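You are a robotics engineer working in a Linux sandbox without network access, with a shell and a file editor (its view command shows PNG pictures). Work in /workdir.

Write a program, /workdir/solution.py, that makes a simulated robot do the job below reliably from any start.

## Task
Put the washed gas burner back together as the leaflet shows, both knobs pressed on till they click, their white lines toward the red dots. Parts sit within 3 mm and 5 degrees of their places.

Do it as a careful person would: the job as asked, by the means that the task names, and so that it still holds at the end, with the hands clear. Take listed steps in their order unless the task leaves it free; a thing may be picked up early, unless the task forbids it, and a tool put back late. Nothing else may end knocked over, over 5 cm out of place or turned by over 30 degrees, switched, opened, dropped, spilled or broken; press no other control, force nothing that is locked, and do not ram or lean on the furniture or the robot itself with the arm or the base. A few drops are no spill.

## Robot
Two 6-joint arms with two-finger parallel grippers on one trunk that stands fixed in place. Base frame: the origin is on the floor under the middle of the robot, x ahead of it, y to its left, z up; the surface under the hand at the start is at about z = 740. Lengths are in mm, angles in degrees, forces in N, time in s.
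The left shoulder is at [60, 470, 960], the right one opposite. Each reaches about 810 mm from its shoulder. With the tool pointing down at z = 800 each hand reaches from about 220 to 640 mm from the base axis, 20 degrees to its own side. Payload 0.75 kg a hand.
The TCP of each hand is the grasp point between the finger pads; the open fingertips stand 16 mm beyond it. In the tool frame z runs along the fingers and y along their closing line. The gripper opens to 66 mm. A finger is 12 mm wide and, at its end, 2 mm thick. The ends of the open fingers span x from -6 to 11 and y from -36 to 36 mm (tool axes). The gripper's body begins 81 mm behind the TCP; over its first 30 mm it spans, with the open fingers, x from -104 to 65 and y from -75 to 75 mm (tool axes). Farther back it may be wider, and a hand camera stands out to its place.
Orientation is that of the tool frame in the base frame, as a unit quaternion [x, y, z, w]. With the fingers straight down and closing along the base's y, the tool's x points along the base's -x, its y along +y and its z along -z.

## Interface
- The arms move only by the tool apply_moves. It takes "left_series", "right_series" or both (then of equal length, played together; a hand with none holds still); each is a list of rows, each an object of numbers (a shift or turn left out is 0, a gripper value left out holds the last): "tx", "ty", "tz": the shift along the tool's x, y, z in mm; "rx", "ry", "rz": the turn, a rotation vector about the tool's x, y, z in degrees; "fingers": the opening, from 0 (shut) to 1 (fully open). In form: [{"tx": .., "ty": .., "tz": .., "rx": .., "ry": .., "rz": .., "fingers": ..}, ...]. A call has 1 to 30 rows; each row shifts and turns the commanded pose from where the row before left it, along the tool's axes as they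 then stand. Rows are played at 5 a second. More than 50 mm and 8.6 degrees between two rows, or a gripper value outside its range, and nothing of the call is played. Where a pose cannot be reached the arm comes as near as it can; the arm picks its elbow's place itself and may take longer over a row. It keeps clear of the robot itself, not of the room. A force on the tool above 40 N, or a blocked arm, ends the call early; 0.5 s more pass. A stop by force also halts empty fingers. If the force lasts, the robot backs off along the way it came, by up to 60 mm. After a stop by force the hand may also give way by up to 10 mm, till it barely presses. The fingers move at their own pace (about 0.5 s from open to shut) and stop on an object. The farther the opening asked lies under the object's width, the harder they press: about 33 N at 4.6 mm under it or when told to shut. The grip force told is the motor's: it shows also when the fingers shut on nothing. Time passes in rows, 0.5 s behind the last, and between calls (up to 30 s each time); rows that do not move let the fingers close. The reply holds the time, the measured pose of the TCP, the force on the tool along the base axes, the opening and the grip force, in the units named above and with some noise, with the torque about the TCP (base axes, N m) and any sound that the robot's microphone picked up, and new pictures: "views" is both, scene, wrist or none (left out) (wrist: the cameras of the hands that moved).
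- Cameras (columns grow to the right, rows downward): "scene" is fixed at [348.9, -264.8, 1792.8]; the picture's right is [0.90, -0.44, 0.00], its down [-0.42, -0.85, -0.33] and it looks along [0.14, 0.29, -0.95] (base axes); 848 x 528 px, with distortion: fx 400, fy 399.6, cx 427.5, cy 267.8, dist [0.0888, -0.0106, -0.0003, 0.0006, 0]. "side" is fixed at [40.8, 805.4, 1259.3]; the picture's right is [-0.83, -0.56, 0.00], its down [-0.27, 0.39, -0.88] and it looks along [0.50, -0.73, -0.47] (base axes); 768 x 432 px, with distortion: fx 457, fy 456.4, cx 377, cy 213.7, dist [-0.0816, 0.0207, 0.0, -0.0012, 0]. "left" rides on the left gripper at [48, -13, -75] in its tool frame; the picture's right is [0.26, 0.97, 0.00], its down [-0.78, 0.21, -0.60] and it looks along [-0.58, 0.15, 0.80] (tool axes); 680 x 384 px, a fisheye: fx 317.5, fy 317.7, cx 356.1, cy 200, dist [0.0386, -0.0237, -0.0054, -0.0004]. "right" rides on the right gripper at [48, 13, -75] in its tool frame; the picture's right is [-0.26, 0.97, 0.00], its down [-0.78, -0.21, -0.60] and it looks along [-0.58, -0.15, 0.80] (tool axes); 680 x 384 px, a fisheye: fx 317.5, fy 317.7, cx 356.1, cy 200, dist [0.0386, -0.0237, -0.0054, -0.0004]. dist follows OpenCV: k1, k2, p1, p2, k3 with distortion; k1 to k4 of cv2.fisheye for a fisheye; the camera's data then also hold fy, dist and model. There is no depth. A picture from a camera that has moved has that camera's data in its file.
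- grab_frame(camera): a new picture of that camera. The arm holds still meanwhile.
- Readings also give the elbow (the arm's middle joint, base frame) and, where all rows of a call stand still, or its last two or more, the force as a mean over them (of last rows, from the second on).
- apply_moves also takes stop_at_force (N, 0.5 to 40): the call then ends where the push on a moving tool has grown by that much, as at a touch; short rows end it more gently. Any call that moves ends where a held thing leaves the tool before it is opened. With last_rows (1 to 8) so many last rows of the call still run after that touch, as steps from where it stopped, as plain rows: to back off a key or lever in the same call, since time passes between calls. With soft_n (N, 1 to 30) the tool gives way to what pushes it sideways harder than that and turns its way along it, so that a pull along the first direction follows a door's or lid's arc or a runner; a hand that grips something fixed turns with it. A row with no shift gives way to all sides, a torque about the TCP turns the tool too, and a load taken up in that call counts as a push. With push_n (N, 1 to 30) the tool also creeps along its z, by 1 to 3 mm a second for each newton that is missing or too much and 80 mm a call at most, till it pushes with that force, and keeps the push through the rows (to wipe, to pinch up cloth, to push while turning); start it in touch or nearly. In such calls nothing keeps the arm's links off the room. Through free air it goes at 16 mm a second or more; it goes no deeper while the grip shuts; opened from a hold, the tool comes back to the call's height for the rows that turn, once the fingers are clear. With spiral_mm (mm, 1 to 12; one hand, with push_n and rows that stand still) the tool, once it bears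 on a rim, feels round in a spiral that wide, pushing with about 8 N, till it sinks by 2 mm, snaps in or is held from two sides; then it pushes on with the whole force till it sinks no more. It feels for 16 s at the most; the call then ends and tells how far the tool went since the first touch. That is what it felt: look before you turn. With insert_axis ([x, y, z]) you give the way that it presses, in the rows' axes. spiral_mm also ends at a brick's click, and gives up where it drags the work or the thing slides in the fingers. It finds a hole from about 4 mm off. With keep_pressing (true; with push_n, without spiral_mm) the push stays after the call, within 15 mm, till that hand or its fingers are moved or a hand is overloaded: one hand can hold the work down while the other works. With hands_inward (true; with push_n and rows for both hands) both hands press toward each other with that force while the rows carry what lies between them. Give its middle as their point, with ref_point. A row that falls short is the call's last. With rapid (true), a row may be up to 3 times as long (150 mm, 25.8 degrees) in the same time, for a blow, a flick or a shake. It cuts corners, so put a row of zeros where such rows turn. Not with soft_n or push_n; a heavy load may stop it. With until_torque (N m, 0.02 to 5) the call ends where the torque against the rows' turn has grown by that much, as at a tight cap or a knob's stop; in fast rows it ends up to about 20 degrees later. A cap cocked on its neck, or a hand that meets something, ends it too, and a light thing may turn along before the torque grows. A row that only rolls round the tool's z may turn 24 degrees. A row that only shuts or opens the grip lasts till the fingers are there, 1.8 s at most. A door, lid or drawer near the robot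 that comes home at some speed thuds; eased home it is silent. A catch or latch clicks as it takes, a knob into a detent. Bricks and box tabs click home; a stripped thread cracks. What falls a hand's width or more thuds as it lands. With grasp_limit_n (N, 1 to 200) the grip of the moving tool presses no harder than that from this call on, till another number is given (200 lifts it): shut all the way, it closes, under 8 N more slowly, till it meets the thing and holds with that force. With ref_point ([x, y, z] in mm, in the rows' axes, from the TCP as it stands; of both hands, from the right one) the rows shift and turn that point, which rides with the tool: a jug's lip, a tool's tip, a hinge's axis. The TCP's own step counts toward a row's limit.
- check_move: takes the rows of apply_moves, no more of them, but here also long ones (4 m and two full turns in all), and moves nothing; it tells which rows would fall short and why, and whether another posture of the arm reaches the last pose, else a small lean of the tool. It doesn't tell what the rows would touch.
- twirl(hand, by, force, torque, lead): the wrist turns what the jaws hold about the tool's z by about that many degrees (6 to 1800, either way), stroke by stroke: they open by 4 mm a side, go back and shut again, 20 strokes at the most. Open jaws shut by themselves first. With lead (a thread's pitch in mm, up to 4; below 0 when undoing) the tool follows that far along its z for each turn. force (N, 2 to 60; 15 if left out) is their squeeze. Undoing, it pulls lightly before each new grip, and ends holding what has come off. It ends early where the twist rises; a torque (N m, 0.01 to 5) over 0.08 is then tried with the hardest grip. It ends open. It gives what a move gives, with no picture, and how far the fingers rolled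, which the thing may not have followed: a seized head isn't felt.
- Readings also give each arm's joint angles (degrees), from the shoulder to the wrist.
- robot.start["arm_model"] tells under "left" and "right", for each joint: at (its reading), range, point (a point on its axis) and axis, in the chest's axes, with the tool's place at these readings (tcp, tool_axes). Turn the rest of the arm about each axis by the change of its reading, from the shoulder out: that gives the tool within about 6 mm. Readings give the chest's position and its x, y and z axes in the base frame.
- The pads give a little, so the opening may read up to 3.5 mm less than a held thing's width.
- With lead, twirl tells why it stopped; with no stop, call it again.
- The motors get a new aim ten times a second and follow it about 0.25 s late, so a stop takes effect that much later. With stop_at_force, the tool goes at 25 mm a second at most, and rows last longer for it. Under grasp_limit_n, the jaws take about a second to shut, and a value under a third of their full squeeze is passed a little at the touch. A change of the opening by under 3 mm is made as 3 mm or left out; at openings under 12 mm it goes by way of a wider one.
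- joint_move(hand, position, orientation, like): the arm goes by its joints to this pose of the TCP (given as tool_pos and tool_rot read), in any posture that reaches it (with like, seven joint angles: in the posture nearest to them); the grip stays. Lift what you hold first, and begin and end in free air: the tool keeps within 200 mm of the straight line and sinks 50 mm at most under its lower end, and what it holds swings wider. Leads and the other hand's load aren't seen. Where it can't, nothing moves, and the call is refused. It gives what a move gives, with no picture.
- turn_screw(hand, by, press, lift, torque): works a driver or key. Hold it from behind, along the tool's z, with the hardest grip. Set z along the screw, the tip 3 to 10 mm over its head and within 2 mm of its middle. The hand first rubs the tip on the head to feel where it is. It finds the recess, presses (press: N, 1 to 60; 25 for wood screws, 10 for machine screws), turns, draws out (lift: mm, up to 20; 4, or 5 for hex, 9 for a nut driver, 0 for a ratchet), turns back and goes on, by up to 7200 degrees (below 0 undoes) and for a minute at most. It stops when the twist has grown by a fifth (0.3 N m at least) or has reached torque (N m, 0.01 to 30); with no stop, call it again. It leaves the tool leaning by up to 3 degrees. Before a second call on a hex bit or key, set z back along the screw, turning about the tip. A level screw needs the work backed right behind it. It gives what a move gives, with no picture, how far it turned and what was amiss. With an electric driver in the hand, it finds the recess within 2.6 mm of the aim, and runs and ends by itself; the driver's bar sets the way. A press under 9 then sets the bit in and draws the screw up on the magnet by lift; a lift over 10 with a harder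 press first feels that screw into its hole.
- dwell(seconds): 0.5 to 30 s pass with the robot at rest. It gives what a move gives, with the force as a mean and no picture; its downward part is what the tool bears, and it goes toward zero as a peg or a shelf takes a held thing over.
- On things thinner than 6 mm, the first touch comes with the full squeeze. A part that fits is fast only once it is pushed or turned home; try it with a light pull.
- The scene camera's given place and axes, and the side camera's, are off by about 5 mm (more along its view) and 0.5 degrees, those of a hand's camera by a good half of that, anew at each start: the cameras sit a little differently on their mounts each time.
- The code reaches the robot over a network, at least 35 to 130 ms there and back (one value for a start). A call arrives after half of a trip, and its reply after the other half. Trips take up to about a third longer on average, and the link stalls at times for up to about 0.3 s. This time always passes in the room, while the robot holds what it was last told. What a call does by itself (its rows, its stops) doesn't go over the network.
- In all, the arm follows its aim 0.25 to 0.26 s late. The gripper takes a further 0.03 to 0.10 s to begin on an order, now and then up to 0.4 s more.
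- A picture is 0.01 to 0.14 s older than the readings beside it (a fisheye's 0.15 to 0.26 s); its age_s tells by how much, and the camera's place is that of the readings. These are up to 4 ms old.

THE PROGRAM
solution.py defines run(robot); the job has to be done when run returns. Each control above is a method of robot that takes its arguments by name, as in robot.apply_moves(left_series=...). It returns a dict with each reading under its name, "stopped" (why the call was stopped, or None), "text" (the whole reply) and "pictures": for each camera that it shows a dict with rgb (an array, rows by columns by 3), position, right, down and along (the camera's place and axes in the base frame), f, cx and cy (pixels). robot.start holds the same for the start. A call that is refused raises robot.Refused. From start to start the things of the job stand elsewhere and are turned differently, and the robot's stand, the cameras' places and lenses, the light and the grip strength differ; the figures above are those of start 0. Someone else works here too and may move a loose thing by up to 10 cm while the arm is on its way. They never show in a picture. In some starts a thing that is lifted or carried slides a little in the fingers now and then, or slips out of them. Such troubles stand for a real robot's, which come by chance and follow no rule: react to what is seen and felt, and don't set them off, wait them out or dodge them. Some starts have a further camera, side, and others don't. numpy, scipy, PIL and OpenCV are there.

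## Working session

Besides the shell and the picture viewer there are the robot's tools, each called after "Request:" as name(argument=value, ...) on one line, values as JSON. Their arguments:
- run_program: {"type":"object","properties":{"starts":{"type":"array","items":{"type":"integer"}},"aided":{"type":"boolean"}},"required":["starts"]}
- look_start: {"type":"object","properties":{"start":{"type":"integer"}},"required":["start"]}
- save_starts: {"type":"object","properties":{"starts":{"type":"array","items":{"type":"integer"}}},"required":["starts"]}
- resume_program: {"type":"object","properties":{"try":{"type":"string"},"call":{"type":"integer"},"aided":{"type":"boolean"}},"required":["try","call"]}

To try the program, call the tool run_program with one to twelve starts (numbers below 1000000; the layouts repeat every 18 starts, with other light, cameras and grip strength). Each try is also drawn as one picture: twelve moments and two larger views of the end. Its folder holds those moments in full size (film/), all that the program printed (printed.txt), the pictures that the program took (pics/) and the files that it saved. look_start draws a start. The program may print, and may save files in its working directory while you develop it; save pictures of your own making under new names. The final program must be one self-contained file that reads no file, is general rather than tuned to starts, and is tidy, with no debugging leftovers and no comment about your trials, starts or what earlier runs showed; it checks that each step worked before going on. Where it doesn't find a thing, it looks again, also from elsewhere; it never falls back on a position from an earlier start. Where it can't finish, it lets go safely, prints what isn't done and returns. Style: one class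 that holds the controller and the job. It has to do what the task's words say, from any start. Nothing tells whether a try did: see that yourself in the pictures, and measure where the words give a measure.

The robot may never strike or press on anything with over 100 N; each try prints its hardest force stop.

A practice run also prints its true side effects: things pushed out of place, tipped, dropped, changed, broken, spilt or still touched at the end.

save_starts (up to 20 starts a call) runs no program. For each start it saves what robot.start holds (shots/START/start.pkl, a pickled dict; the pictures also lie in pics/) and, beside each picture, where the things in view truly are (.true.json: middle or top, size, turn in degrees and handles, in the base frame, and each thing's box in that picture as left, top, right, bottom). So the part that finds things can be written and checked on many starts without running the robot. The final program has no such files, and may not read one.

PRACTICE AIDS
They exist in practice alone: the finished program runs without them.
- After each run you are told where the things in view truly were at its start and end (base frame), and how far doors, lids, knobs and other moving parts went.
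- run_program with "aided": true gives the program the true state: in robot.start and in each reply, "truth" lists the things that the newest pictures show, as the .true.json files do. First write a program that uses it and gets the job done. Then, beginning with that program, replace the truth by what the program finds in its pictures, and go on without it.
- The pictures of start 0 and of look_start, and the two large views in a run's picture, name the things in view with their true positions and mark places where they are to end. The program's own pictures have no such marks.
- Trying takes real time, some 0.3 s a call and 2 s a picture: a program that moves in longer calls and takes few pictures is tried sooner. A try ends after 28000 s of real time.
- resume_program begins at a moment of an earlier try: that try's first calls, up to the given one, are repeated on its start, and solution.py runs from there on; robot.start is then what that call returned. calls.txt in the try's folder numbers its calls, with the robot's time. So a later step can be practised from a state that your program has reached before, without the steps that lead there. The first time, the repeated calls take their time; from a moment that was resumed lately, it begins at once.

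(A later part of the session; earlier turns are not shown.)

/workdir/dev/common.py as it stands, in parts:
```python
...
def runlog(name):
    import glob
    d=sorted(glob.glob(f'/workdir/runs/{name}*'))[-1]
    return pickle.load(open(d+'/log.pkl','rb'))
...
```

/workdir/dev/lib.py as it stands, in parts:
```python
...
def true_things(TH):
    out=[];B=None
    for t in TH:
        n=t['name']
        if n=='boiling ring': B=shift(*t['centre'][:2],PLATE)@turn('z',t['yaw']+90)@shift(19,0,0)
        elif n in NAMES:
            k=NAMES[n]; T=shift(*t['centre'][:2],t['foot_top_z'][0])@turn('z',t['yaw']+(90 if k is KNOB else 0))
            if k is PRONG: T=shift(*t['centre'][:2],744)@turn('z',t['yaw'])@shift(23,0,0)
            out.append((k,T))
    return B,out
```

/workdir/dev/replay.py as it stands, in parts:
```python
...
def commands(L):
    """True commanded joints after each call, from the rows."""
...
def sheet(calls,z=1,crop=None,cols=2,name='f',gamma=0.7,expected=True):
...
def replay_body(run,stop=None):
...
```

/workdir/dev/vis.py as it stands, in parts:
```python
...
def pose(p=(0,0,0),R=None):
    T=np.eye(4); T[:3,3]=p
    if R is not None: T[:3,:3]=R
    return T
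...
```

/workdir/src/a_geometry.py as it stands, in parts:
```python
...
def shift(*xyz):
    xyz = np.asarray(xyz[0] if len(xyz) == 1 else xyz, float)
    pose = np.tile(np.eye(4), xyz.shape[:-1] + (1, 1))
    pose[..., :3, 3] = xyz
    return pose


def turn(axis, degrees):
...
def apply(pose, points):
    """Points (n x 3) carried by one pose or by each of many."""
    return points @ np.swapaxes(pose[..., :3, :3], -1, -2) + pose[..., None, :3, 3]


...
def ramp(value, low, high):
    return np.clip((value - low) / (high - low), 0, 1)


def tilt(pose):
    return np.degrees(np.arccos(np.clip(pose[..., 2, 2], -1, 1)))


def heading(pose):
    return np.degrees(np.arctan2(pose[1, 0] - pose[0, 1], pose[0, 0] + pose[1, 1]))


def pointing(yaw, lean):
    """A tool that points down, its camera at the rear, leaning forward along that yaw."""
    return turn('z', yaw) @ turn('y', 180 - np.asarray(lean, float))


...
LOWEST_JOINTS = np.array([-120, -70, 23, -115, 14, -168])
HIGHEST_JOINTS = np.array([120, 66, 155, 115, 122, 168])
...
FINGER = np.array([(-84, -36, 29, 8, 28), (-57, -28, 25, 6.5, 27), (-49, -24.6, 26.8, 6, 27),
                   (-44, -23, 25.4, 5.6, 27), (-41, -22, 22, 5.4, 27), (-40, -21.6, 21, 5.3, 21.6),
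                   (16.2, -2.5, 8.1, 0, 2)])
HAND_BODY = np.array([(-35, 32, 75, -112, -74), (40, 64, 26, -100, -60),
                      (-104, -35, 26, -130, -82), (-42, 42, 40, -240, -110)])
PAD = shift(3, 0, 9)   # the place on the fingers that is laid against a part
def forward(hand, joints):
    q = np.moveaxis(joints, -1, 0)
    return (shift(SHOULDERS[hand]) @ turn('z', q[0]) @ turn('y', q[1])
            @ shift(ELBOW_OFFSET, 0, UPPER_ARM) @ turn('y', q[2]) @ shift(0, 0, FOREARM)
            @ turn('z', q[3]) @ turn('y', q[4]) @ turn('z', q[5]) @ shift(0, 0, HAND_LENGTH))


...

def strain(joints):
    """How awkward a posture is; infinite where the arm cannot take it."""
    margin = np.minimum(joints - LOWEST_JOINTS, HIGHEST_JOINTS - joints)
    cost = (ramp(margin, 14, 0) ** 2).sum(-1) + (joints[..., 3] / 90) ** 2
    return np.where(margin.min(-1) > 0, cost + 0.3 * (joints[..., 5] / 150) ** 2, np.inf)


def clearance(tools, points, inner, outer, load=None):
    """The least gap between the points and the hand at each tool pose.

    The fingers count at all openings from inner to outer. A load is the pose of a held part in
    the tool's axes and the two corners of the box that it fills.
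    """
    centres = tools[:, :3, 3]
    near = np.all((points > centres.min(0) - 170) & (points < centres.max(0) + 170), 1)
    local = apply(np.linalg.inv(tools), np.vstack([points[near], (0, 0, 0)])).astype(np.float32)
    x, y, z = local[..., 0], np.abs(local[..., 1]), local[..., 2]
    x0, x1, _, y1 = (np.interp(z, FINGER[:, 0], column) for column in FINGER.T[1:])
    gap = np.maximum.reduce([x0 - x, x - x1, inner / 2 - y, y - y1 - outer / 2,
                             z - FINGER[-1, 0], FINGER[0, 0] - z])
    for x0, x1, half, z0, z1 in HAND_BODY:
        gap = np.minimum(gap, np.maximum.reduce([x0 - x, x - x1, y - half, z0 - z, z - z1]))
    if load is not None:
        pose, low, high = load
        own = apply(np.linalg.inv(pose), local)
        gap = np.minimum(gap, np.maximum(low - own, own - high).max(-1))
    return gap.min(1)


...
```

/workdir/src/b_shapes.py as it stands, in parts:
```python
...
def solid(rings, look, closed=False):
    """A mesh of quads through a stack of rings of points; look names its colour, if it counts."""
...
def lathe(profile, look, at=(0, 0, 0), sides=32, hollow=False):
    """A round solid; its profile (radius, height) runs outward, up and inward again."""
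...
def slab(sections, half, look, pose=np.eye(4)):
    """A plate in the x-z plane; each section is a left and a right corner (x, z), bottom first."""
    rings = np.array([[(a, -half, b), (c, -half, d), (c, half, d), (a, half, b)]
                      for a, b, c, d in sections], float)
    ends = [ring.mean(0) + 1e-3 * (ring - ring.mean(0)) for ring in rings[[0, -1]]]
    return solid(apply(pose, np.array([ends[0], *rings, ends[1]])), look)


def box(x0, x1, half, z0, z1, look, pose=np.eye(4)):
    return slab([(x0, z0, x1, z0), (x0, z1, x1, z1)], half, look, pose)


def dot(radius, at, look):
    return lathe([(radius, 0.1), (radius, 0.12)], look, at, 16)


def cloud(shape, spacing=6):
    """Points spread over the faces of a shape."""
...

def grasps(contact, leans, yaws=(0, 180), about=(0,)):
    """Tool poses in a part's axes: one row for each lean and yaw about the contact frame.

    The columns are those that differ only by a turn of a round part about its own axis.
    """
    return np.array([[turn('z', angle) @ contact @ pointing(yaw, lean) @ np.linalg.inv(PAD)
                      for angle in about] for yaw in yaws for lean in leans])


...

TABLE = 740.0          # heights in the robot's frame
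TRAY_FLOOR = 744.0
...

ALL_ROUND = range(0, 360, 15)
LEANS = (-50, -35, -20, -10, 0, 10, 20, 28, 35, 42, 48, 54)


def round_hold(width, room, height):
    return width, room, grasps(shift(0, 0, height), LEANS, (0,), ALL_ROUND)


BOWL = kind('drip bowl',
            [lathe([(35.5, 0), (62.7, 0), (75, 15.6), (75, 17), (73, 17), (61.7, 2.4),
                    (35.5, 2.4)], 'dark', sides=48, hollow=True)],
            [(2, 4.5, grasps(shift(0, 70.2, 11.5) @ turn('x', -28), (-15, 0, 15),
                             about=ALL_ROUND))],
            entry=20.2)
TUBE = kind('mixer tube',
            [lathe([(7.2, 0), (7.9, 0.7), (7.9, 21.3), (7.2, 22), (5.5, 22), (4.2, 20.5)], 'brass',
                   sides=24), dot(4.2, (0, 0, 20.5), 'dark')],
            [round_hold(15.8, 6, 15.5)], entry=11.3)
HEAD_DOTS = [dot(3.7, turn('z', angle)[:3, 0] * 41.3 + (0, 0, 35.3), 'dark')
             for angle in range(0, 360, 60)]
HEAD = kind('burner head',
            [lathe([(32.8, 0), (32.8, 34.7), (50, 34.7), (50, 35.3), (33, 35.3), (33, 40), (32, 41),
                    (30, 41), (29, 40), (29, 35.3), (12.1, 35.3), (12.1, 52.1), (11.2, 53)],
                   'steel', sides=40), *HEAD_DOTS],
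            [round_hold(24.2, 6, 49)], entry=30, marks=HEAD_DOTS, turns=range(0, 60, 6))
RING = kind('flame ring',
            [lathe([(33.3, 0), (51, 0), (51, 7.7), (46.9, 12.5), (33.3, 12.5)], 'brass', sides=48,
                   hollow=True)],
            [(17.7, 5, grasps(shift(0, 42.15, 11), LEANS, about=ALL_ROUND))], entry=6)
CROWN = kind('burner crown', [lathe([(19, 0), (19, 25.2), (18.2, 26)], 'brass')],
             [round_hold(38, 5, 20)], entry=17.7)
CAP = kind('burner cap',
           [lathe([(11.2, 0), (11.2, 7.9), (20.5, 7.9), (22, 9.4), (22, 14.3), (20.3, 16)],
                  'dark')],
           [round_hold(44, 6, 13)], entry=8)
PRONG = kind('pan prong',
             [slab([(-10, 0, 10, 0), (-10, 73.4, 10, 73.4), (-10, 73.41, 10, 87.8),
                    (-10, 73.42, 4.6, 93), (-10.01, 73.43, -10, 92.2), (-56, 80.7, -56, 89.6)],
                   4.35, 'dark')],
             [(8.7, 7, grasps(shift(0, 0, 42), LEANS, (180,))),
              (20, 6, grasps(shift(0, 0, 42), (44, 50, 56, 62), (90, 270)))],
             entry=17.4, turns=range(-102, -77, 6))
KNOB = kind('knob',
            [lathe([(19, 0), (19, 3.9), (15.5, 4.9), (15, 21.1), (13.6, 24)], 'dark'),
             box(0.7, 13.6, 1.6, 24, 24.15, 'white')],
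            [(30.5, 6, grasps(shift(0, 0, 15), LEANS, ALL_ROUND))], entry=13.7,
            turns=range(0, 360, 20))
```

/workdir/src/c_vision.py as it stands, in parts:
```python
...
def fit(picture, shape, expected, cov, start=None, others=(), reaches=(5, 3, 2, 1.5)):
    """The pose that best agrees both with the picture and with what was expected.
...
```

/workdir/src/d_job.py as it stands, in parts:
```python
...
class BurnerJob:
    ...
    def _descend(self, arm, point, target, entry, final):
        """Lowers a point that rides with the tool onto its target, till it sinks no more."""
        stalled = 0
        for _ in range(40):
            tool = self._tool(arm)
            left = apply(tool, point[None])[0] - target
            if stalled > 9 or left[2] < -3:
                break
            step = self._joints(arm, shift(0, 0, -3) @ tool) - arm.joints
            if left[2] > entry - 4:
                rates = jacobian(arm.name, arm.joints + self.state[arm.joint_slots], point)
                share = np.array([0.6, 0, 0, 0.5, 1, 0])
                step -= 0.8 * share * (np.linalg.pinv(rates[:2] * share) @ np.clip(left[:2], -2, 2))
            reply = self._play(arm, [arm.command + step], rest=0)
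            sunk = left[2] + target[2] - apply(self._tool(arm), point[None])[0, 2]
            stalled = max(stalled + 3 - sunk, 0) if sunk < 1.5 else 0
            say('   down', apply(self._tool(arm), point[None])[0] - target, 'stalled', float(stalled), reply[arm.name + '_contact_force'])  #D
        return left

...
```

```bash
cd /workdir; dev/n 014; grep -i 'sound\|click' runs/014*/notes.txt
```

```text
 368 590 measure knob 0.73 109 [374.39 443.31 743.21] 130.70 [ 1.94 -1.04 -0.36]
 368 590 LEG knob left 208 0 True 2.61 0.00
 370 594 measure knob 0.73 128 [375.13 443.57 743. ] 130.93 [ 0.75 0.27 -0.21]
 373 598 settled 2 [ 0.62 -0.27 1.39]
 380 607 settled 5 [-1.26 -0.15 -2.06]
 381 608 closed 28.40 30.50
 383 610 held 0.76 [ 0.22 0.39 -0.86 -0.06 0.06 -0.08]
 386 619 held 0.40 [-0.09 0.09 -0.36 -0.01 0.02 0.03]
 386 619 base left 0.89 112 [-0.14 -0.59 0.24 -0.04 -0.02 -0.04]
 388 621 down [ 1.72 -2.16 21.19] stalled 2.86 [2.0, -1.5, 2.8]
 389 622 down [ 1.7 -1.6 19.3] stalled 0.00 [1.7, -0.9, 3.4]
 390 623 down [ 1.08 -0.49 17.26] stalled 0.00 [2.2, -2.1, 5.2]
 391 624 down [ 0.98 -0.39 17.07] stalled 2.80 [0.8, -0.8, 5.1]
 392 624 down [ 0.3 -0.18 16.26] stalled 4.99 [6.0, -8.6, 12.9]
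 393 625 down [-0.26 0.64 8.59] stalled 0.00 [-4.8, 7.9, 1.7]
 394 626 down [-0.42 0.43 6.66] stalled 0.00 [-2.4, 3.4, 2.8]
 395 627 down [-0.34 0.33 6.12] stalled 2.46 [4.5, -4.3, 9.4]
 396 628 down [ 0.02 -0.06 5.92] stalled 5.27 [2.4, -4.9, 11.7]
 397 628 down [ 0.13 -0.19 5.78] stalled 8.12 [5.0, -6.0, 15.9]
 398 629 down [ 0.26 -0.25 5.67] stalled 11.01 [1.1, -1.1, 17.4]
 398 629 before [ 0.27 -0.25 5.67 0.28 0.13 0.14]
 399 646 !! ['the left tool went since the first touch: [0.5, -0.5, 0.0]']
 399 646 press 10 [-17.7, 22.2, 12.1] [([406.0, 17.0, 823.0], -91.0, 3, [810.0, 836.0]), ([457.0, 425.0, 756.0], -88.0, 0, [744.0, 768.0])]
 399 646 after [ 0.16 -0.13 5.93 1.94 1.32 1.31]
 400 648 press 15 [-6.4, 9.3, 15.9] [([406.0, 17.0, 823.0], -92.0, 3, [810.0, 836.0]), ([457.0, 425.0, 756.0], -88.0, 0, [744.0, 768.0])]
 400 648 after [ 0.02 -0.41 5.43 1.87 1.25 0.67]
 401 651 !! ['heard: snap']
 401 651 press 22 [-9.1, 11.5, 24.9] [([406.0, 17.0, 822.0], -92.0, 1, [810.0, 834.0]), ([457.0, 425.0, 756.0], -88.0, 0, [744.0, 768.0])]
 401 651 after [-0.78 -3.5 -0.37 1.43 1.03 0.36]
 402 654 press 30 [-10.2, 14.0, 32.1] [([406.0, 17.0, 822.0], -92.0, 1, [810.0, 834.0]), ([457.0, 425.0, 756.0], -88.0, 0, [744.0, 768.0])]
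 402 654 after [-0.55 -3.86 -0.55 1.29 0.92 0.66]
 403 655 pull [-0.62 -3.79 -0.55 1.21 0.86 0.66] [-7.4, 10.3, 25.9]
 404 656 pull [-0.68 -3.72 -0.43 1.23 0.87 0.66] [-10.2, 14.5, 22.2]
 405 657 pull [-0.73 -3.68 -0.44 1.25 0.89 0.66] [-12.7, 17.9, 16.8]
 406 658 pull [-0.82 -3.69 -0.44 1.26 0.9 0.65] [-10.2, 12.7, 13.0]
 407 658 pull [-0.96 -3.54 -0.34 1.31 0.94 0.65] [-12.3, 16.0, 6.6]
 408 660 pull [-1.01 -3.57 -0.24 1.53 1.11 0.65] [-13.9, 17.8, 3.1]
 409 660 pull [-1. -3.48 -0.25 1.54 1.12 0.65] [-7.0, 9.1, 1.2]
 410 662 pull [-1.21 -3.36 -0.2 1.59 1.17 0.54] [-10.0, 13.0, -5.1]
 411 664 press 4 [-8.6, 10.9, 4.1] [([406.0, 17.0, 822.0], -92.0, 0, [810.0, 834.0]), ([457.0, 425.0, 756.0], -88.0, 0, [744.0, 768.0])]
 415 668 measure knob 0.77 146 [405.09 12.85 809.47] -2.11 [ 1.36 3.55 -0.13]
 415 668 Traceback (most recent call last):
 CHECK[name] = (PROXY.n, freeze(d)); say('checkpoint', name)
 ~~~~~~^^^
 ~~~~~~~~~^^^
AttributeError: Can't get local object 'main.<locals>.held'
```

```bash
cd /workdir
dev/x <<'E'
L=runlog('005'); C=commands(L)
K=np.array([43,265,227,78,37,10.4])
def torque(h,q,r):
    T=forward(h,q); D=forward(h,q+1e-3*np.eye(6))
    Jv=(D[:,:3,3]-T[:3,3])/1e-3*57.2958/1000; Jw=Rotation.from_matrix(D[:,:3,:3]@T[:3,:3].T).as_rotvec(degrees=True)/1e-3
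    return Jv@r[h+'_contact_force']+Jw@r[h+'_moment']
A=[];B=[]
for i,h,Q,q,r in C:
    if r['stopped']: break
    A.append(Q[-1]-q); B.append(-np.degrees(torque(h,q,r)/K))
A=np.array(A);B=np.array(B); print(len(A))
for j in range(6):
    p=np.polyfit(B[:,j],A[:,j],1); print(j,p,np.std(A[:,j]-np.polyval(p,B[:,j])),np.std(A[:,j]),'resid',np.mean(A[:,j]-B[:,j]).round(2),np.std(A[:,j]-B[:,j]).round(2))
J,M=replay_body('014')
for n in (370,383,386,415): 
    f=[f for f in FITS if f[0]==n and f[2] is KNOB.shape][0]
    print(n,f[3][:3,3],f[4].pose[:3,3],[(t['centre'],t['foot_top_z'],t['tilt']) for t in M.L[n][2]['truth'] if 'knob' in t['name']][0])
sheet([370,383,386,415],z=3,crop=(240,40,470,200))
E
```

```text
31
0 [-0.03  0.03] 0.2776866181420212 0.2789597394309841 resid 0.07 0.88
1 [-0.45 -0.69] 0.8117187886632092 0.8236163238601911 resid -0.72 0.93
2 [ 1.12 -0.53] 0.5952481540613688 0.9422982899818337 resid -0.52 0.6
3 [-1.08  0.01] 0.3805782260623856 0.4032591430713733 resid -0.05 0.46
4 [-0.06 -0.01] 0.3483401870865225 0.4025873702109549 resid 0.32 3.5
5 [0.45 0.02] 0.42823032073614165 0.4336377482612694 resid -0.0 0.44
365    move right 43 miss [ 1.51 -0.07  8.45] dq [ 0.73 -1.38 -0.35 -0.79 -0.25  1.31] mid [ 0.13 -1.6  -0.58 -0.65 -0.19  1.07]
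367    move left 23 miss [-0.13 -0.44 -5.  ] dq [-0.05  1.28 -0.56 -0.06  0.31  0.46] mid [ 0.19 -0.09 -0.19  0.1  -0.14  0.39]
368 measure knob 0.73 109 [374.39 443.31 743.21] 130.70 [ 1.94 -1.04 -0.36]
368 LEG knob left 208 0 True 2.61 0.00
369    move left 17 miss [-1.36  2.81  0.87] dq [ 0.51 -0.46  0.52 -0.06 -0.32  0.02] mid [ 0.24 -1.37  0.38  0.16 -0.46 -0.07]
370 measure knob 0.73 128 [375.13 443.57 743.  ] 130.93 [ 0.75  0.27 -0.21]
371    move left 3 miss [-2.   -0.99 -0.17] dq [-0.29 -0.12  0.27  0.23  0.05 -0.18] mid [-0.27 -0.91 -0.15  0.22 -0.13 -0.1 ]
372    move left 2 miss [ 1.58 -0.26 -1.12] dq [ 0.08  0.33 -0.23 -0.29 -0.23  0.2 ] mid [ 0.03 -0.79 -0.42 -0.01 -0.18  0.08]
373    move left 2 miss [-0.59  0.25 -0.1 ] dq [-0.03  0.04 -0.04  0.19  0.22 -0.2 ] mid [-0.05 -0.79 -0.42  0.27  0.05 -0.12]
373 settled 2 [ 0.62 -0.27  1.39]
374    move left 3 miss [ 0.87 -0.25 -1.48] dq [-0.04  0.23  0.07  0.01 -0.64  0.23] mid [-0.02 -0.79 -0.42  0.24 -0.17 -0.08]
375    move left 2 miss [-1.36  0.36 -0.51] dq [-0.02  0.08  0.02  0.19  0.26 -0.7 ] mid [ 0.02 -1.02 -0.49  0.23  0.47 -0.31]
376    move left 2 miss [ 0.67 -0.79  2.73] dq [-0.07 -0.52  0.05 -0.2   0.16  0.13] mid [ 0.04 -1.02 -0.49  0.04  0.21  0.39]
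377    move left 2 miss [ 0.13 -0.19 -2.1 ] dq [-0.08  0.38  0.    0.13 -0.41 -0.17] mid [ 0.1  -0.5  -0.55  0.24  0.05  0.27]
378    move left 2 miss [ 0.67 -0.36  1.34] dq [-0.06 -0.07 -0.34  0.    0.65 -0.07] mid [ 0.18 -0.88 -0.55  0.1   0.46  0.44]
379    move left 2 miss [1.22 0.15 0.71] dq [ 0.04 -0.09 -0.08  0.01 -0.08  0.1 ] mid [ 0.23 -0.81 -0.55  0.1  -0.19  0.51]
380    move left 2 miss [ 1.79 -0.05 -0.16] dq [ 0.08  0.23 -0.4  -0.18  0.17  0.83] mid [ 0.19 -0.81 -0.55  0.09 -0.11  0.51]
380 settled 5 [-1.26 -0.15 -2.06]
381 closed 28.40 30.50
382    move left 4 miss [0.53 0.15 2.09] dq [-0.15 -0.41  0.06  0.48  0.05 -0.65] mid [ 0.12 -1.04 -0.15  0.27 -0.29 -0.32]
383 held 0.76 [ 0.22  0.39 -0.86 -0.06  0.06 -0.08]
385    move left 39 miss [-1.52  0.3  -4.94] dq [-0.02  0.12  0.72 -0.25 -0.57  0.46] mid [ 0.12 -0.63 -0.21 -0.21 -0.34  0.33]
386 held 0.40 [-0.09  0.09 -0.36 -0.01  0.02  0.03]
386 base left 0.89 112 [-0.14 -0.59  0.24 -0.04 -0.02 -0.04]
387    move left 2 miss [ 0.33 -0.29 -1.36] dq [ 0.06  0.42 -0.54 -0.14  0.29 -0.07] mid [ 0.13 -0.75 -0.93  0.04  0.23 -0.13]
388    down [ 1.72 -2.16 21.19] stalled 2.86 [2.0, -1.5, 2.8]
389    down [ 1.7 -1.6 19.3] stalled 0.00 [1.7, -0.9, 3.4]
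390    down [ 1.08 -0.49 17.26] stalled 0.00 [2.2, -2.1, 5.2]
391    down [ 0.98 -0.39 17.07] stalled 2.80 [0.8, -0.8, 5.1]
392    down [ 0.3  -0.18 16.26] stalled 4.99 [6.0, -8.6, 12.9]
393    down [-0.26  0.64  8.59] stalled 0.00 [-4.8, 7.9, 1.7]
394    down [-0.42  0.43  6.66] stalled 0.00 [-2.4, 3.4, 2.8]
395    down [-0.34  0.33  6.12] stalled 2.46 [4.5, -4.3, 9.4]
396    down [ 0.02 -0.06  5.92] stalled 5.27 [2.4, -4.9, 11.7]
397    down [ 0.13 -0.19  5.78] stalled 8.12 [5.0, -6.0, 15.9]
398    down [ 0.26 -0.25  5.67] stalled 11.01 [1.1, -1.1, 17.4]
398 before [ 0.27 -0.25  5.67  0.28  0.13  0.14]
399 press 10 [-17.7, 22.2, 12.1] [([406.0, 17.0, 823.0], -91.0, 3, [810.0, 836.0]), ([457.0, 425.0, 756.0], -88.0, 0, [744.0, 768.0])]
399 after [ 0.16 -0.13  5.93  1.94  1.32  1.31]
400 press 15 [-6.4, 9.3, 15.9] [([406.0, 17.0, 823.0], -92.0, 3, [810.0, 836.0]), ([457.0, 425.0, 756.0], -88.0, 0, [744.0, 768.0])]
400 after [ 0.02 -0.41  5.43  1.87  1.25  0.67]
401 press 22 [-9.1, 11.5, 24.9] [([406.0, 17.0, 822.0], -92.0, 1, [810.0, 834.0]), ([457.0, 425.0, 756.0], -88.0, 0, [744.0, 768.0])]
401 after [-0.78 -3.5  -0.37  1.43  1.03  0.36]
402 press 30 [-10.2, 14.0, 32.1] [([406.0, 17.0, 822.0], -92.0, 1, [810.0, 834.0]), ([457.0, 425.0, 756.0], -88.0, 0, [744.0, 768.0])]
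402 after [-0.55 -3.86 -0.55  1.29  0.92  0.66]
403 pull [-0.62 -3.79 -0.55  1.21  0.86  0.66] [-7.4, 10.3, 25.9]
404 pull [-0.68 -3.72 -0.43  1.23  0.87  0.66] [-10.2, 14.5, 22.2]
405 pull [-0.73 -3.68 -0.44  1.25  0.89  0.66] [-12.7, 17.9, 16.8]
406 pull [-0.82 -3.69 -0.44  1.26  0.9   0.65] [-10.2, 12.7, 13.0]
407 pull [-0.96 -3.54 -0.34  1.31  0.94  0.65] [-12.3, 16.0, 6.6]
408 pull [-1.01 -3.57 -0.24  1.53  1.11  0.65] [-13.9, 17.8, 3.1]
409 pull [-1.   -3.48 -0.25  1.54  1.12  0.65] [-7.0, 9.1, 1.2]
410 pull [-1.21 -3.36 -0.2   1.59  1.17  0.54] [-10.0, 13.0, -5.1]
411 press 4 [-8.6, 10.9, 4.1] [([406.0, 17.0, 822.0], -92.0, 0, [810.0, 834.0]), ([457.0, 425.0, 756.0], -88.0, 0, [744.0, 768.0])]
414    move left 4 miss [ -0.05   0.84 -11.85] dq [ 0.08  0.8   0.71 -0.11 -0.95 -0.1 ] mid [ 0.08 -1.17 -0.39  0.18 -0.06 -0.06]
415 measure knob 0.77 146 [405.09  12.85 809.47] -2.11 [ 1.36  3.55 -0.13]
ended: Done('end of log')
370 [374.39 443.31 743.21] [375.13 443.57 743.01] ([368.0, 447.0, 756.0], [744.0, 768.0], 0)
383 [375.97 443.47 775.07] [375.53 443.38 774.21] ([369.0, 446.0, 788.0], [776.0, 800.0], 0)
386 [403.48  13.39 832.33] [403.4   13.48 831.97] ([404.0, 18.0, 839.0], [827.0, 851.0], 1)
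415 [403.73   9.3  809.6 ] [404.14   9.15 809.19] ([406.0, 17.0, 822.0], [810.0, 834.0], 0)
```

View /workdir/v/f.png

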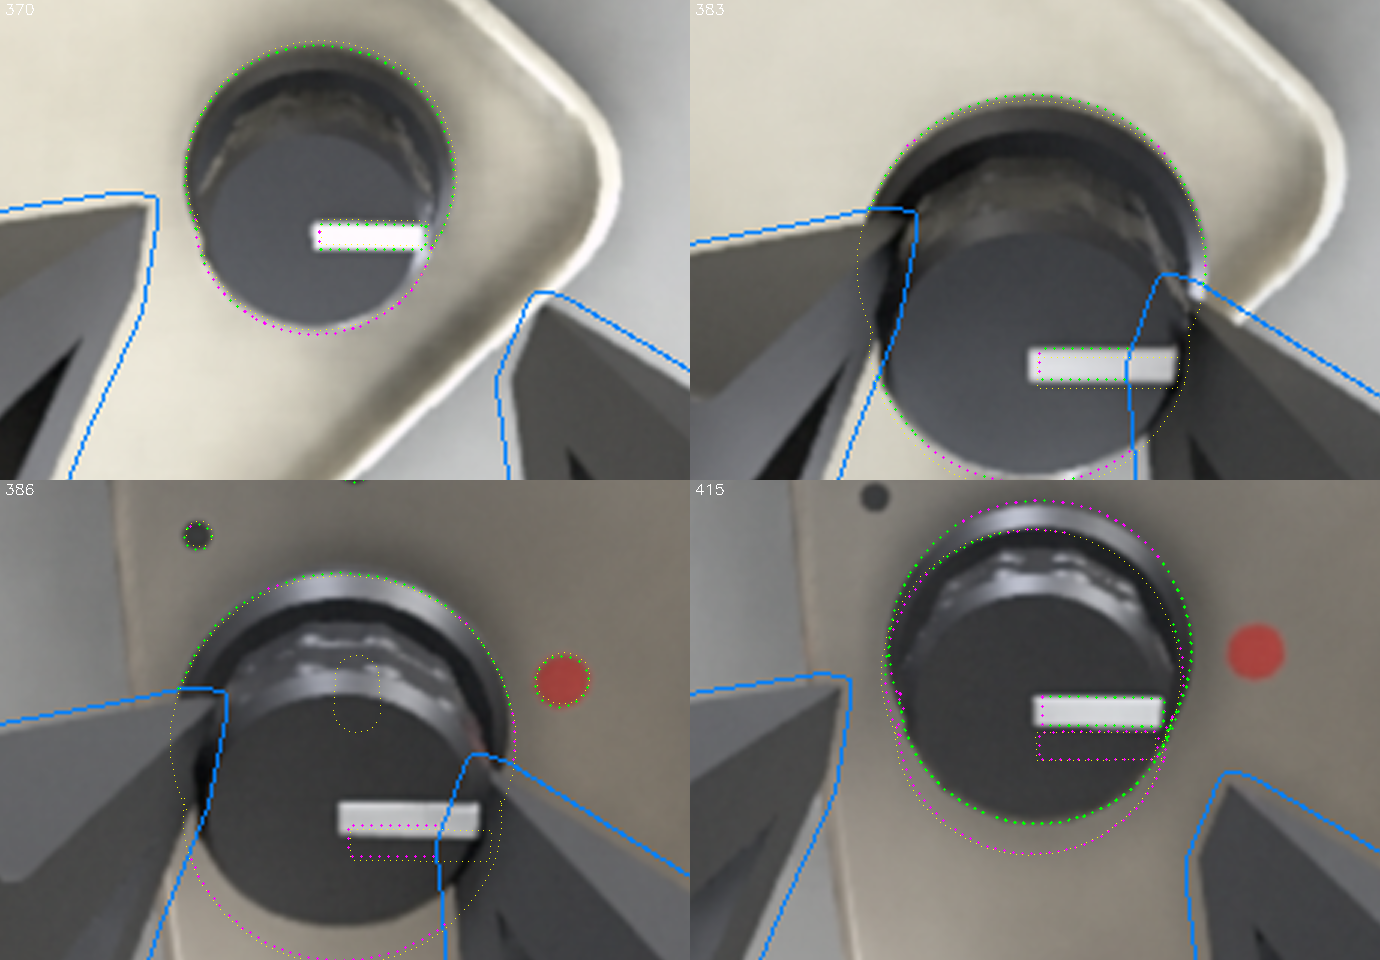

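```bash
cd /workdir; cp -r src /tmp/src_v1; python - <<'E'
p='src/a_geometry.py'; s=open(p).read()
a=s.index("def strain(joints)"); b=s.index("def clearance(")
s=s[:a]+'''def strain(joints):
    """How awkward a posture is; infinite where the arm cannot take it."""
    margin = np.minimum(joints - LOWEST_JOINTS, HIGHEST_JOINTS - joints)
    cost = (ramp(margin, 14, 0) ** 2).sum(-1) + 2 * ramp(joints[..., 2], 70, 30) ** 2
    cost += (joints[..., 3] / 90) ** 2 + 0.3 * (joints[..., 5] / 150) ** 2
    return np.where(margin.min(-1) > 0, cost, np.inf)


'''+s[b:]
open(p,'w').write(s)

p='src/b_shapes.py'; s=open(p).read()
a=s.index("def grasps("); b=s.index("TABLE = 740.0")
s=s[:a]+'''def hand_points(opening):
    """Points spread over the hand, in the tool's axes."""
    z, x0, x1, y0, y1 = FINGER.T + opening / 2 * np.array([0, 0, 0, 1, 1])[:, None]
    rings = np.array([(x0, y0, z), (x1, y0, z), (x1, y1, z), (x0, y1, z)]).transpose(2, 0, 1)
    finger = cloud([solid(rings, None)], 8)
    return np.vstack([finger, finger * (1, -1, 1), cloud([box(*row, None) for row in HAND_BODY], 22)])


def holds(width, room, contact, leans, yaws=(0, 180), toll=0.0):
    """Ways to hold a part, one for each lean and yaw about a contact frame in the part's axes.

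    The room is left beside the part as the fingers come; the toll counts against fitting it so.
    """
    return [Record(width=width, opening=width + 2 * room, toll=toll,
                   tool=contact @ pointing(yaw, lean) @ np.linalg.inv(PAD))
            for yaw in yaws for lean in leans]


def kind(name, shape, ways, entry, marks=None, turns=None):
    """A kind of part, with those of its holds in which only the pads touch it.

    The entry is how far above its seat the part can first touch. The marks are what is scanned
    for, at each of the turns. A part without turns is round: each hold may go all round it.
    """
    points, kept = cloud(shape, 3), []
    for way in ways:
        x, y, z = (apply(np.linalg.inv(way.tool), points) - PAD[:3, 3]).T
        beyond = z[(np.abs(x) < 20) & (np.abs(y) < way.opening / 2 + 10)].min()
        way.approach = max(32, 20 - beyond)
        stages = way.tool @ shift(np.outer(np.linspace(0, -way.approach, 5), (0, 0, 1)))
        if clearance(stages, points[np.hypot(x, z) > 13], way.width + 6, way.opening).min() > 2.5:
            kept.append(way)
    return Record(name=name, shape=shape, points=cloud(shape), skin=cKDTree(points),
                  low=points.min(0), high=points.max(0), holds=kept, entry=entry,
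                  marks=marks or shape, turns=turns or (0,))


'''+s[b:]
open(p,'w').write(s)
E
sed -n '/^TABLE/,$p' src/b_shapes.py | head -5
```

```text
TABLE = 740.0          # heights in the robot's frame
TRAY_FLOOR = 744.0
PLATE = 810.0

# The base's axes start in the middle of the burner, on the plate; x leads away from the knobs.
```

```bash
cd /workdir; python - <<'E'
p='src/b_shapes.py'; s=open(p).read()
a=s.index("def holds("); b=s.index("TABLE = 740.0")
s=s[:a]+'''def holds(width, room, contact, leans, yaws=(0,), toll=0.0):
    """Ways to hold a part, one for each lean and yaw about a contact frame in the part's axes.

    The room is left beside the part as the fingers come; the toll counts against fitting it so.
    """
    return [Record(width=width, opening=width + 2 * room, toll=toll,
                   tool=contact @ pointing(yaw, lean) @ np.linalg.inv(PAD))
            for yaw in yaws for lean in leans]


def kind(name, shape, ways, entry, spins=range(0, 360, 15), keyed=False, marks=None, turns=(0,)):
    """A kind of part, with those of the ways to hold it in which only the pads touch it.

    Its grasps are tool poses in its axes: a row for each hold, a column for each spin about its
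    axis. The entry is how far above its seat it can first touch, and a keyed part has to sit at
    one heading. The marks are what is scanned for, at each of the turns.
    """
    points, kept = cloud(shape, 3), []
    for way in ways:
        x, y, z = (apply(np.linalg.inv(way.tool), points) - PAD[:3, 3]).T
        way.approach = max(32, 20 - z[(np.abs(x) < 20) & (np.abs(y) < way.opening / 2 + 9)].min())
        stages = way.tool @ shift(np.outer(np.linspace(0, -way.approach, 5), (0, 0, 1)))
        if clearance(stages, points[np.hypot(x, z) > 13], way.width + 6, way.opening).min() > 2.5:
            kept.append(way)
    spins = turn('z', np.array(spins))
    return Record(name=name, shape=shape, points=cloud(shape), skin=cKDTree(points),
                  low=points.min(0), high=points.max(0), holds=kept, spins=spins,
                  grasps=np.array([spins @ way.tool for way in kept]), entry=entry, keyed=keyed,
                  marks=marks or shape, turns=turns)


'''+s[b:]
a=s.index("ALL_ROUND = range")
s=s[:a]+'''LEANS = (-50, -35, -20, -10, 0, 10, 20, 28, 35, 42, 48, 54)
FLAT_LEANS = (-110, -90, -75, -62, 62, 75, 90, 110)
EDGE_LEANS = (44, 50, 56, 62, 75, 90, 110, -38, -44, -50, -62, -75, -90, -110)

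BOWL = kind('drip bowl',
            [lathe([(35.5, 0), (62.7, 0), (75, 15.6), (75, 17), (73, 17), (61.7, 2.4),
                    (35.5, 2.4)], 'dark', sides=48, hollow=True)],
            holds(2, 4.5, shift(0, 70.2, 11.5) @ turn('x', -28), (-15, 0, 15), (0, 180)),
            entry=20.2)
TUBE = kind('mixer tube',
            [lathe([(7.2, 0), (7.9, 0.7), (7.9, 21.3), (7.2, 22), (5.5, 22), (4.2, 20.5)], 'brass',
                   sides=24), dot(4.2, (0, 0, 20.5), 'dark')],
            holds(15.8, 6, shift(0, 0, 15.5), LEANS), entry=11.3)
HEAD_DOTS = [dot(3.7, turn('z', angle)[:3, 0] * 41.3 + (0, 0, 35.3), 'dark')
             for angle in range(0, 360, 60)]
HEAD = kind('burner head',
            [lathe([(32.8, 0), (32.8, 34.7), (50, 34.7), (50, 35.3), (33, 35.3), (33, 40), (32, 41),
                    (30, 41), (29, 40), (29, 35.3), (12.1, 35.3), (12.1, 52.1), (11.2, 53)],
                   'steel', sides=40), *HEAD_DOTS],
            holds(24.2, 6, shift(0, 0, 49), LEANS), entry=30, marks=HEAD_DOTS, turns=range(0, 60, 6))
RING = kind('flame ring',
            [lathe([(33.3, 0), (51, 0), (51, 7.7), (46.9, 12.5), (33.3, 12.5)], 'brass', sides=48,
                   hollow=True)],
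            holds(17.7, 5, shift(0, 42.15, 11), LEANS, (0, 180)), entry=6)
CROWN = kind('burner crown', [lathe([(19, 0), (19, 25.2), (18.2, 26)], 'brass')],
             holds(38, 5, shift(0, 0, 20), LEANS), entry=17.7)
CAP = kind('burner cap',
           [lathe([(11.2, 0), (11.2, 7.9), (20.5, 7.9), (22, 9.4), (22, 14.3), (20.3, 16)],
                  'dark')],
           holds(44, 6, shift(0, 0, 13), LEANS), entry=8)
PRONG = kind('pan prong',
             [slab([(-10, 0, 10, 0), (-10, 73.4, 10, 73.4), (-10, 73.41, 10, 87.8),
                    (-10, 73.42, 4.6, 93), (-10.01, 73.43, -10, 92.2), (-56, 80.7, -56, 89.6)],
                   4.35, 'dark')],
             [*holds(8.7, 8, shift(0, 0, 42), LEANS + FLAT_LEANS, (180,)),
              *holds(8.7, 8, shift(0, 0, 42), LEANS + FLAT_LEANS, toll=3),
              *holds(8.7, 8, shift(-1, 0, 81), LEANS + FLAT_LEANS, (0, 180), toll=5),
              *holds(8.7, 8, shift(-34, 0, 85), LEANS + FLAT_LEANS, (0, 180), toll=np.inf),
              *holds(20, 7, shift(0, 0, 40), EDGE_LEANS, (90, 270), toll=1),
              *holds(20, 7, shift(0, 0, 58), EDGE_LEANS, (90, 270), toll=4)],
             entry=17.4, spins=(0,), keyed=True, turns=range(-102, -77, 6))
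KNOB = kind('knob',
            [lathe([(19, 0), (19, 3.9), (15.5, 4.9), (15, 21.1), (13.6, 24)], 'dark'),
             box(0.2, 13.6, 1.6, 24, 24.15, 'white')],
            holds(30.5, 6, shift(0, 0, 14), LEANS), entry=13.7, keyed=True, turns=range(0, 360, 20))
'''
open(p,'w').write(s)
E
cd dev; python - <<'E'
import time,glob
t=time.time()
exec(''.join(open(f).read() for f in sorted(glob.glob('/workdir/src/[a-b]_*.py'))))
print(time.time()-t, len(hand_points(10)))
for k in (BOWL,TUBE,HEAD,RING,CROWN,CAP,PRONG,KNOB):
    print(k.name,len(k.holds),[(int(round(tilt(h.tool@turn('x',180)))),int(h.approach)) for h in k.holds])
E
```

```text
0.5905096530914307 598
drip bowl 6 [(31, 32), (28, 32), (31, 32), (31, 32), (28, 32), (31, 32)]
mixer tube 12 [(50, 32), (35, 32), (20, 32), (10, 32), (0, 32), (10, 32), (20, 32), (28, 32), (35, 32), (42, 32), (48, 32), (54, 32)]
burner head 12 [(50, 32), (35, 32), (20, 32), (10, 32), (0, 32), (10, 32), (20, 32), (28, 32), (35, 32), (42, 32), (48, 32), (54, 33)]
flame ring 12 [(10, 32), (0, 32), (10, 32), (20, 32), (28, 32), (35, 35), (20, 32), (10, 32), (0, 32), (10, 32), (20, 32), (28, 32)]
burner crown 12 [(50, 37), (35, 35), (20, 32), (10, 32), (0, 32), (10, 32), (20, 32), (28, 33), (35, 35), (42, 36), (48, 37), (54, 38)]
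burner cap 12 [(50, 37), (35, 34), (20, 32), (10, 32), (0, 32), (10, 32), (20, 32), (28, 32), (35, 34), (42, 35), (48, 37), (54, 38)]
pan prong 161 [(50, 93), (35, 91), (20, 78), (10, 73), (0, 71), (10, 71), (20, 69), (28, 67), (35, 63), (42, 56), (48, 49), (54, 46), (110, 37), (90, 32), (75, 35), (62, 91), (62, 41), (75, 35), (90, 32), (110, 37), (50, 49), (35, 63), (20, 69), (10, 71), (0, 71), (10, 73), (20, 78), (28, 84), (35, 91), (42, 92), (48, 93), (54, 93), (110, 37), (90, 32), (75, 35), (62, 41), (62, 91), (75, 35), (90, 32), (110, 37), (50, 32), (35, 33), (20, 33), (10, 32), (0, 32), (10, 33), (20, 38), (28, 41), (35, 45), (42, 48), (48, 54), (54, 62), (110, 38), (90, 32), (75, 32), (62, 32), (62, 72), (75, 75), (90, 75), (110, 71), (50, 57), (35, 45), (20, 38), (10, 33), (0, 32), (10, 32), (20, 33), (28, 33), (35, 33), (42, 32), (48, 32), (54, 32), (110, 71), (90, 75), (75, 75), (62, 72), (62, 32), (75, 32), (90, 32), (110, 38), (50, 54), (35, 41), (20, 34), (10, 32), (0, 32), (10, 32), (20, 32), (28, 34), (35, 36), (42, 38), (48, 39), (54, 40), (110, 72), (90, 64), (75, 63), (62, 60), (62, 41), (75, 42), (90, 42), (110, 41), (50, 39), (35, 36), (20, 32), (10, 32), (0, 32), (10, 32), (20, 34), (28, 37), (35, 41), (42, 46), (48, 54), (54, 56), (110, 41), (90, 42), (75, 42), (62, 41), (62, 60), (75, 63), (90, 64), (44, 44), (50, 42), (56, 36), (62, 34), (75, 32), (90, 32), (110, 32), (38, 51), (44, 44), (50, 42), (62, 34), (75, 32), (90, 32), (110, 32), (44, 44), (50, 42), (56, 36), (62, 34), (75, 32), (90, 32), (110, 32), (38, 51), (44, 44), (50, 42), (62, 34), (75, 32), (90, 32), (110, 32), (75, 32), (90, 32), (110, 32), (62, 35), (75, 32), (90, 32), (110, 32), (75, 32), (90, 32), (110, 32), (62, 35), (75, 32), (90, 32), (110, 32)]
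knob 12 [(50, 36), (35, 36), (20, 34), (10, 32), (0, 32), (10, 32), (20, 34), (28, 35), (35, 36), (42, 36), (48, 36), (54, 36)]
```

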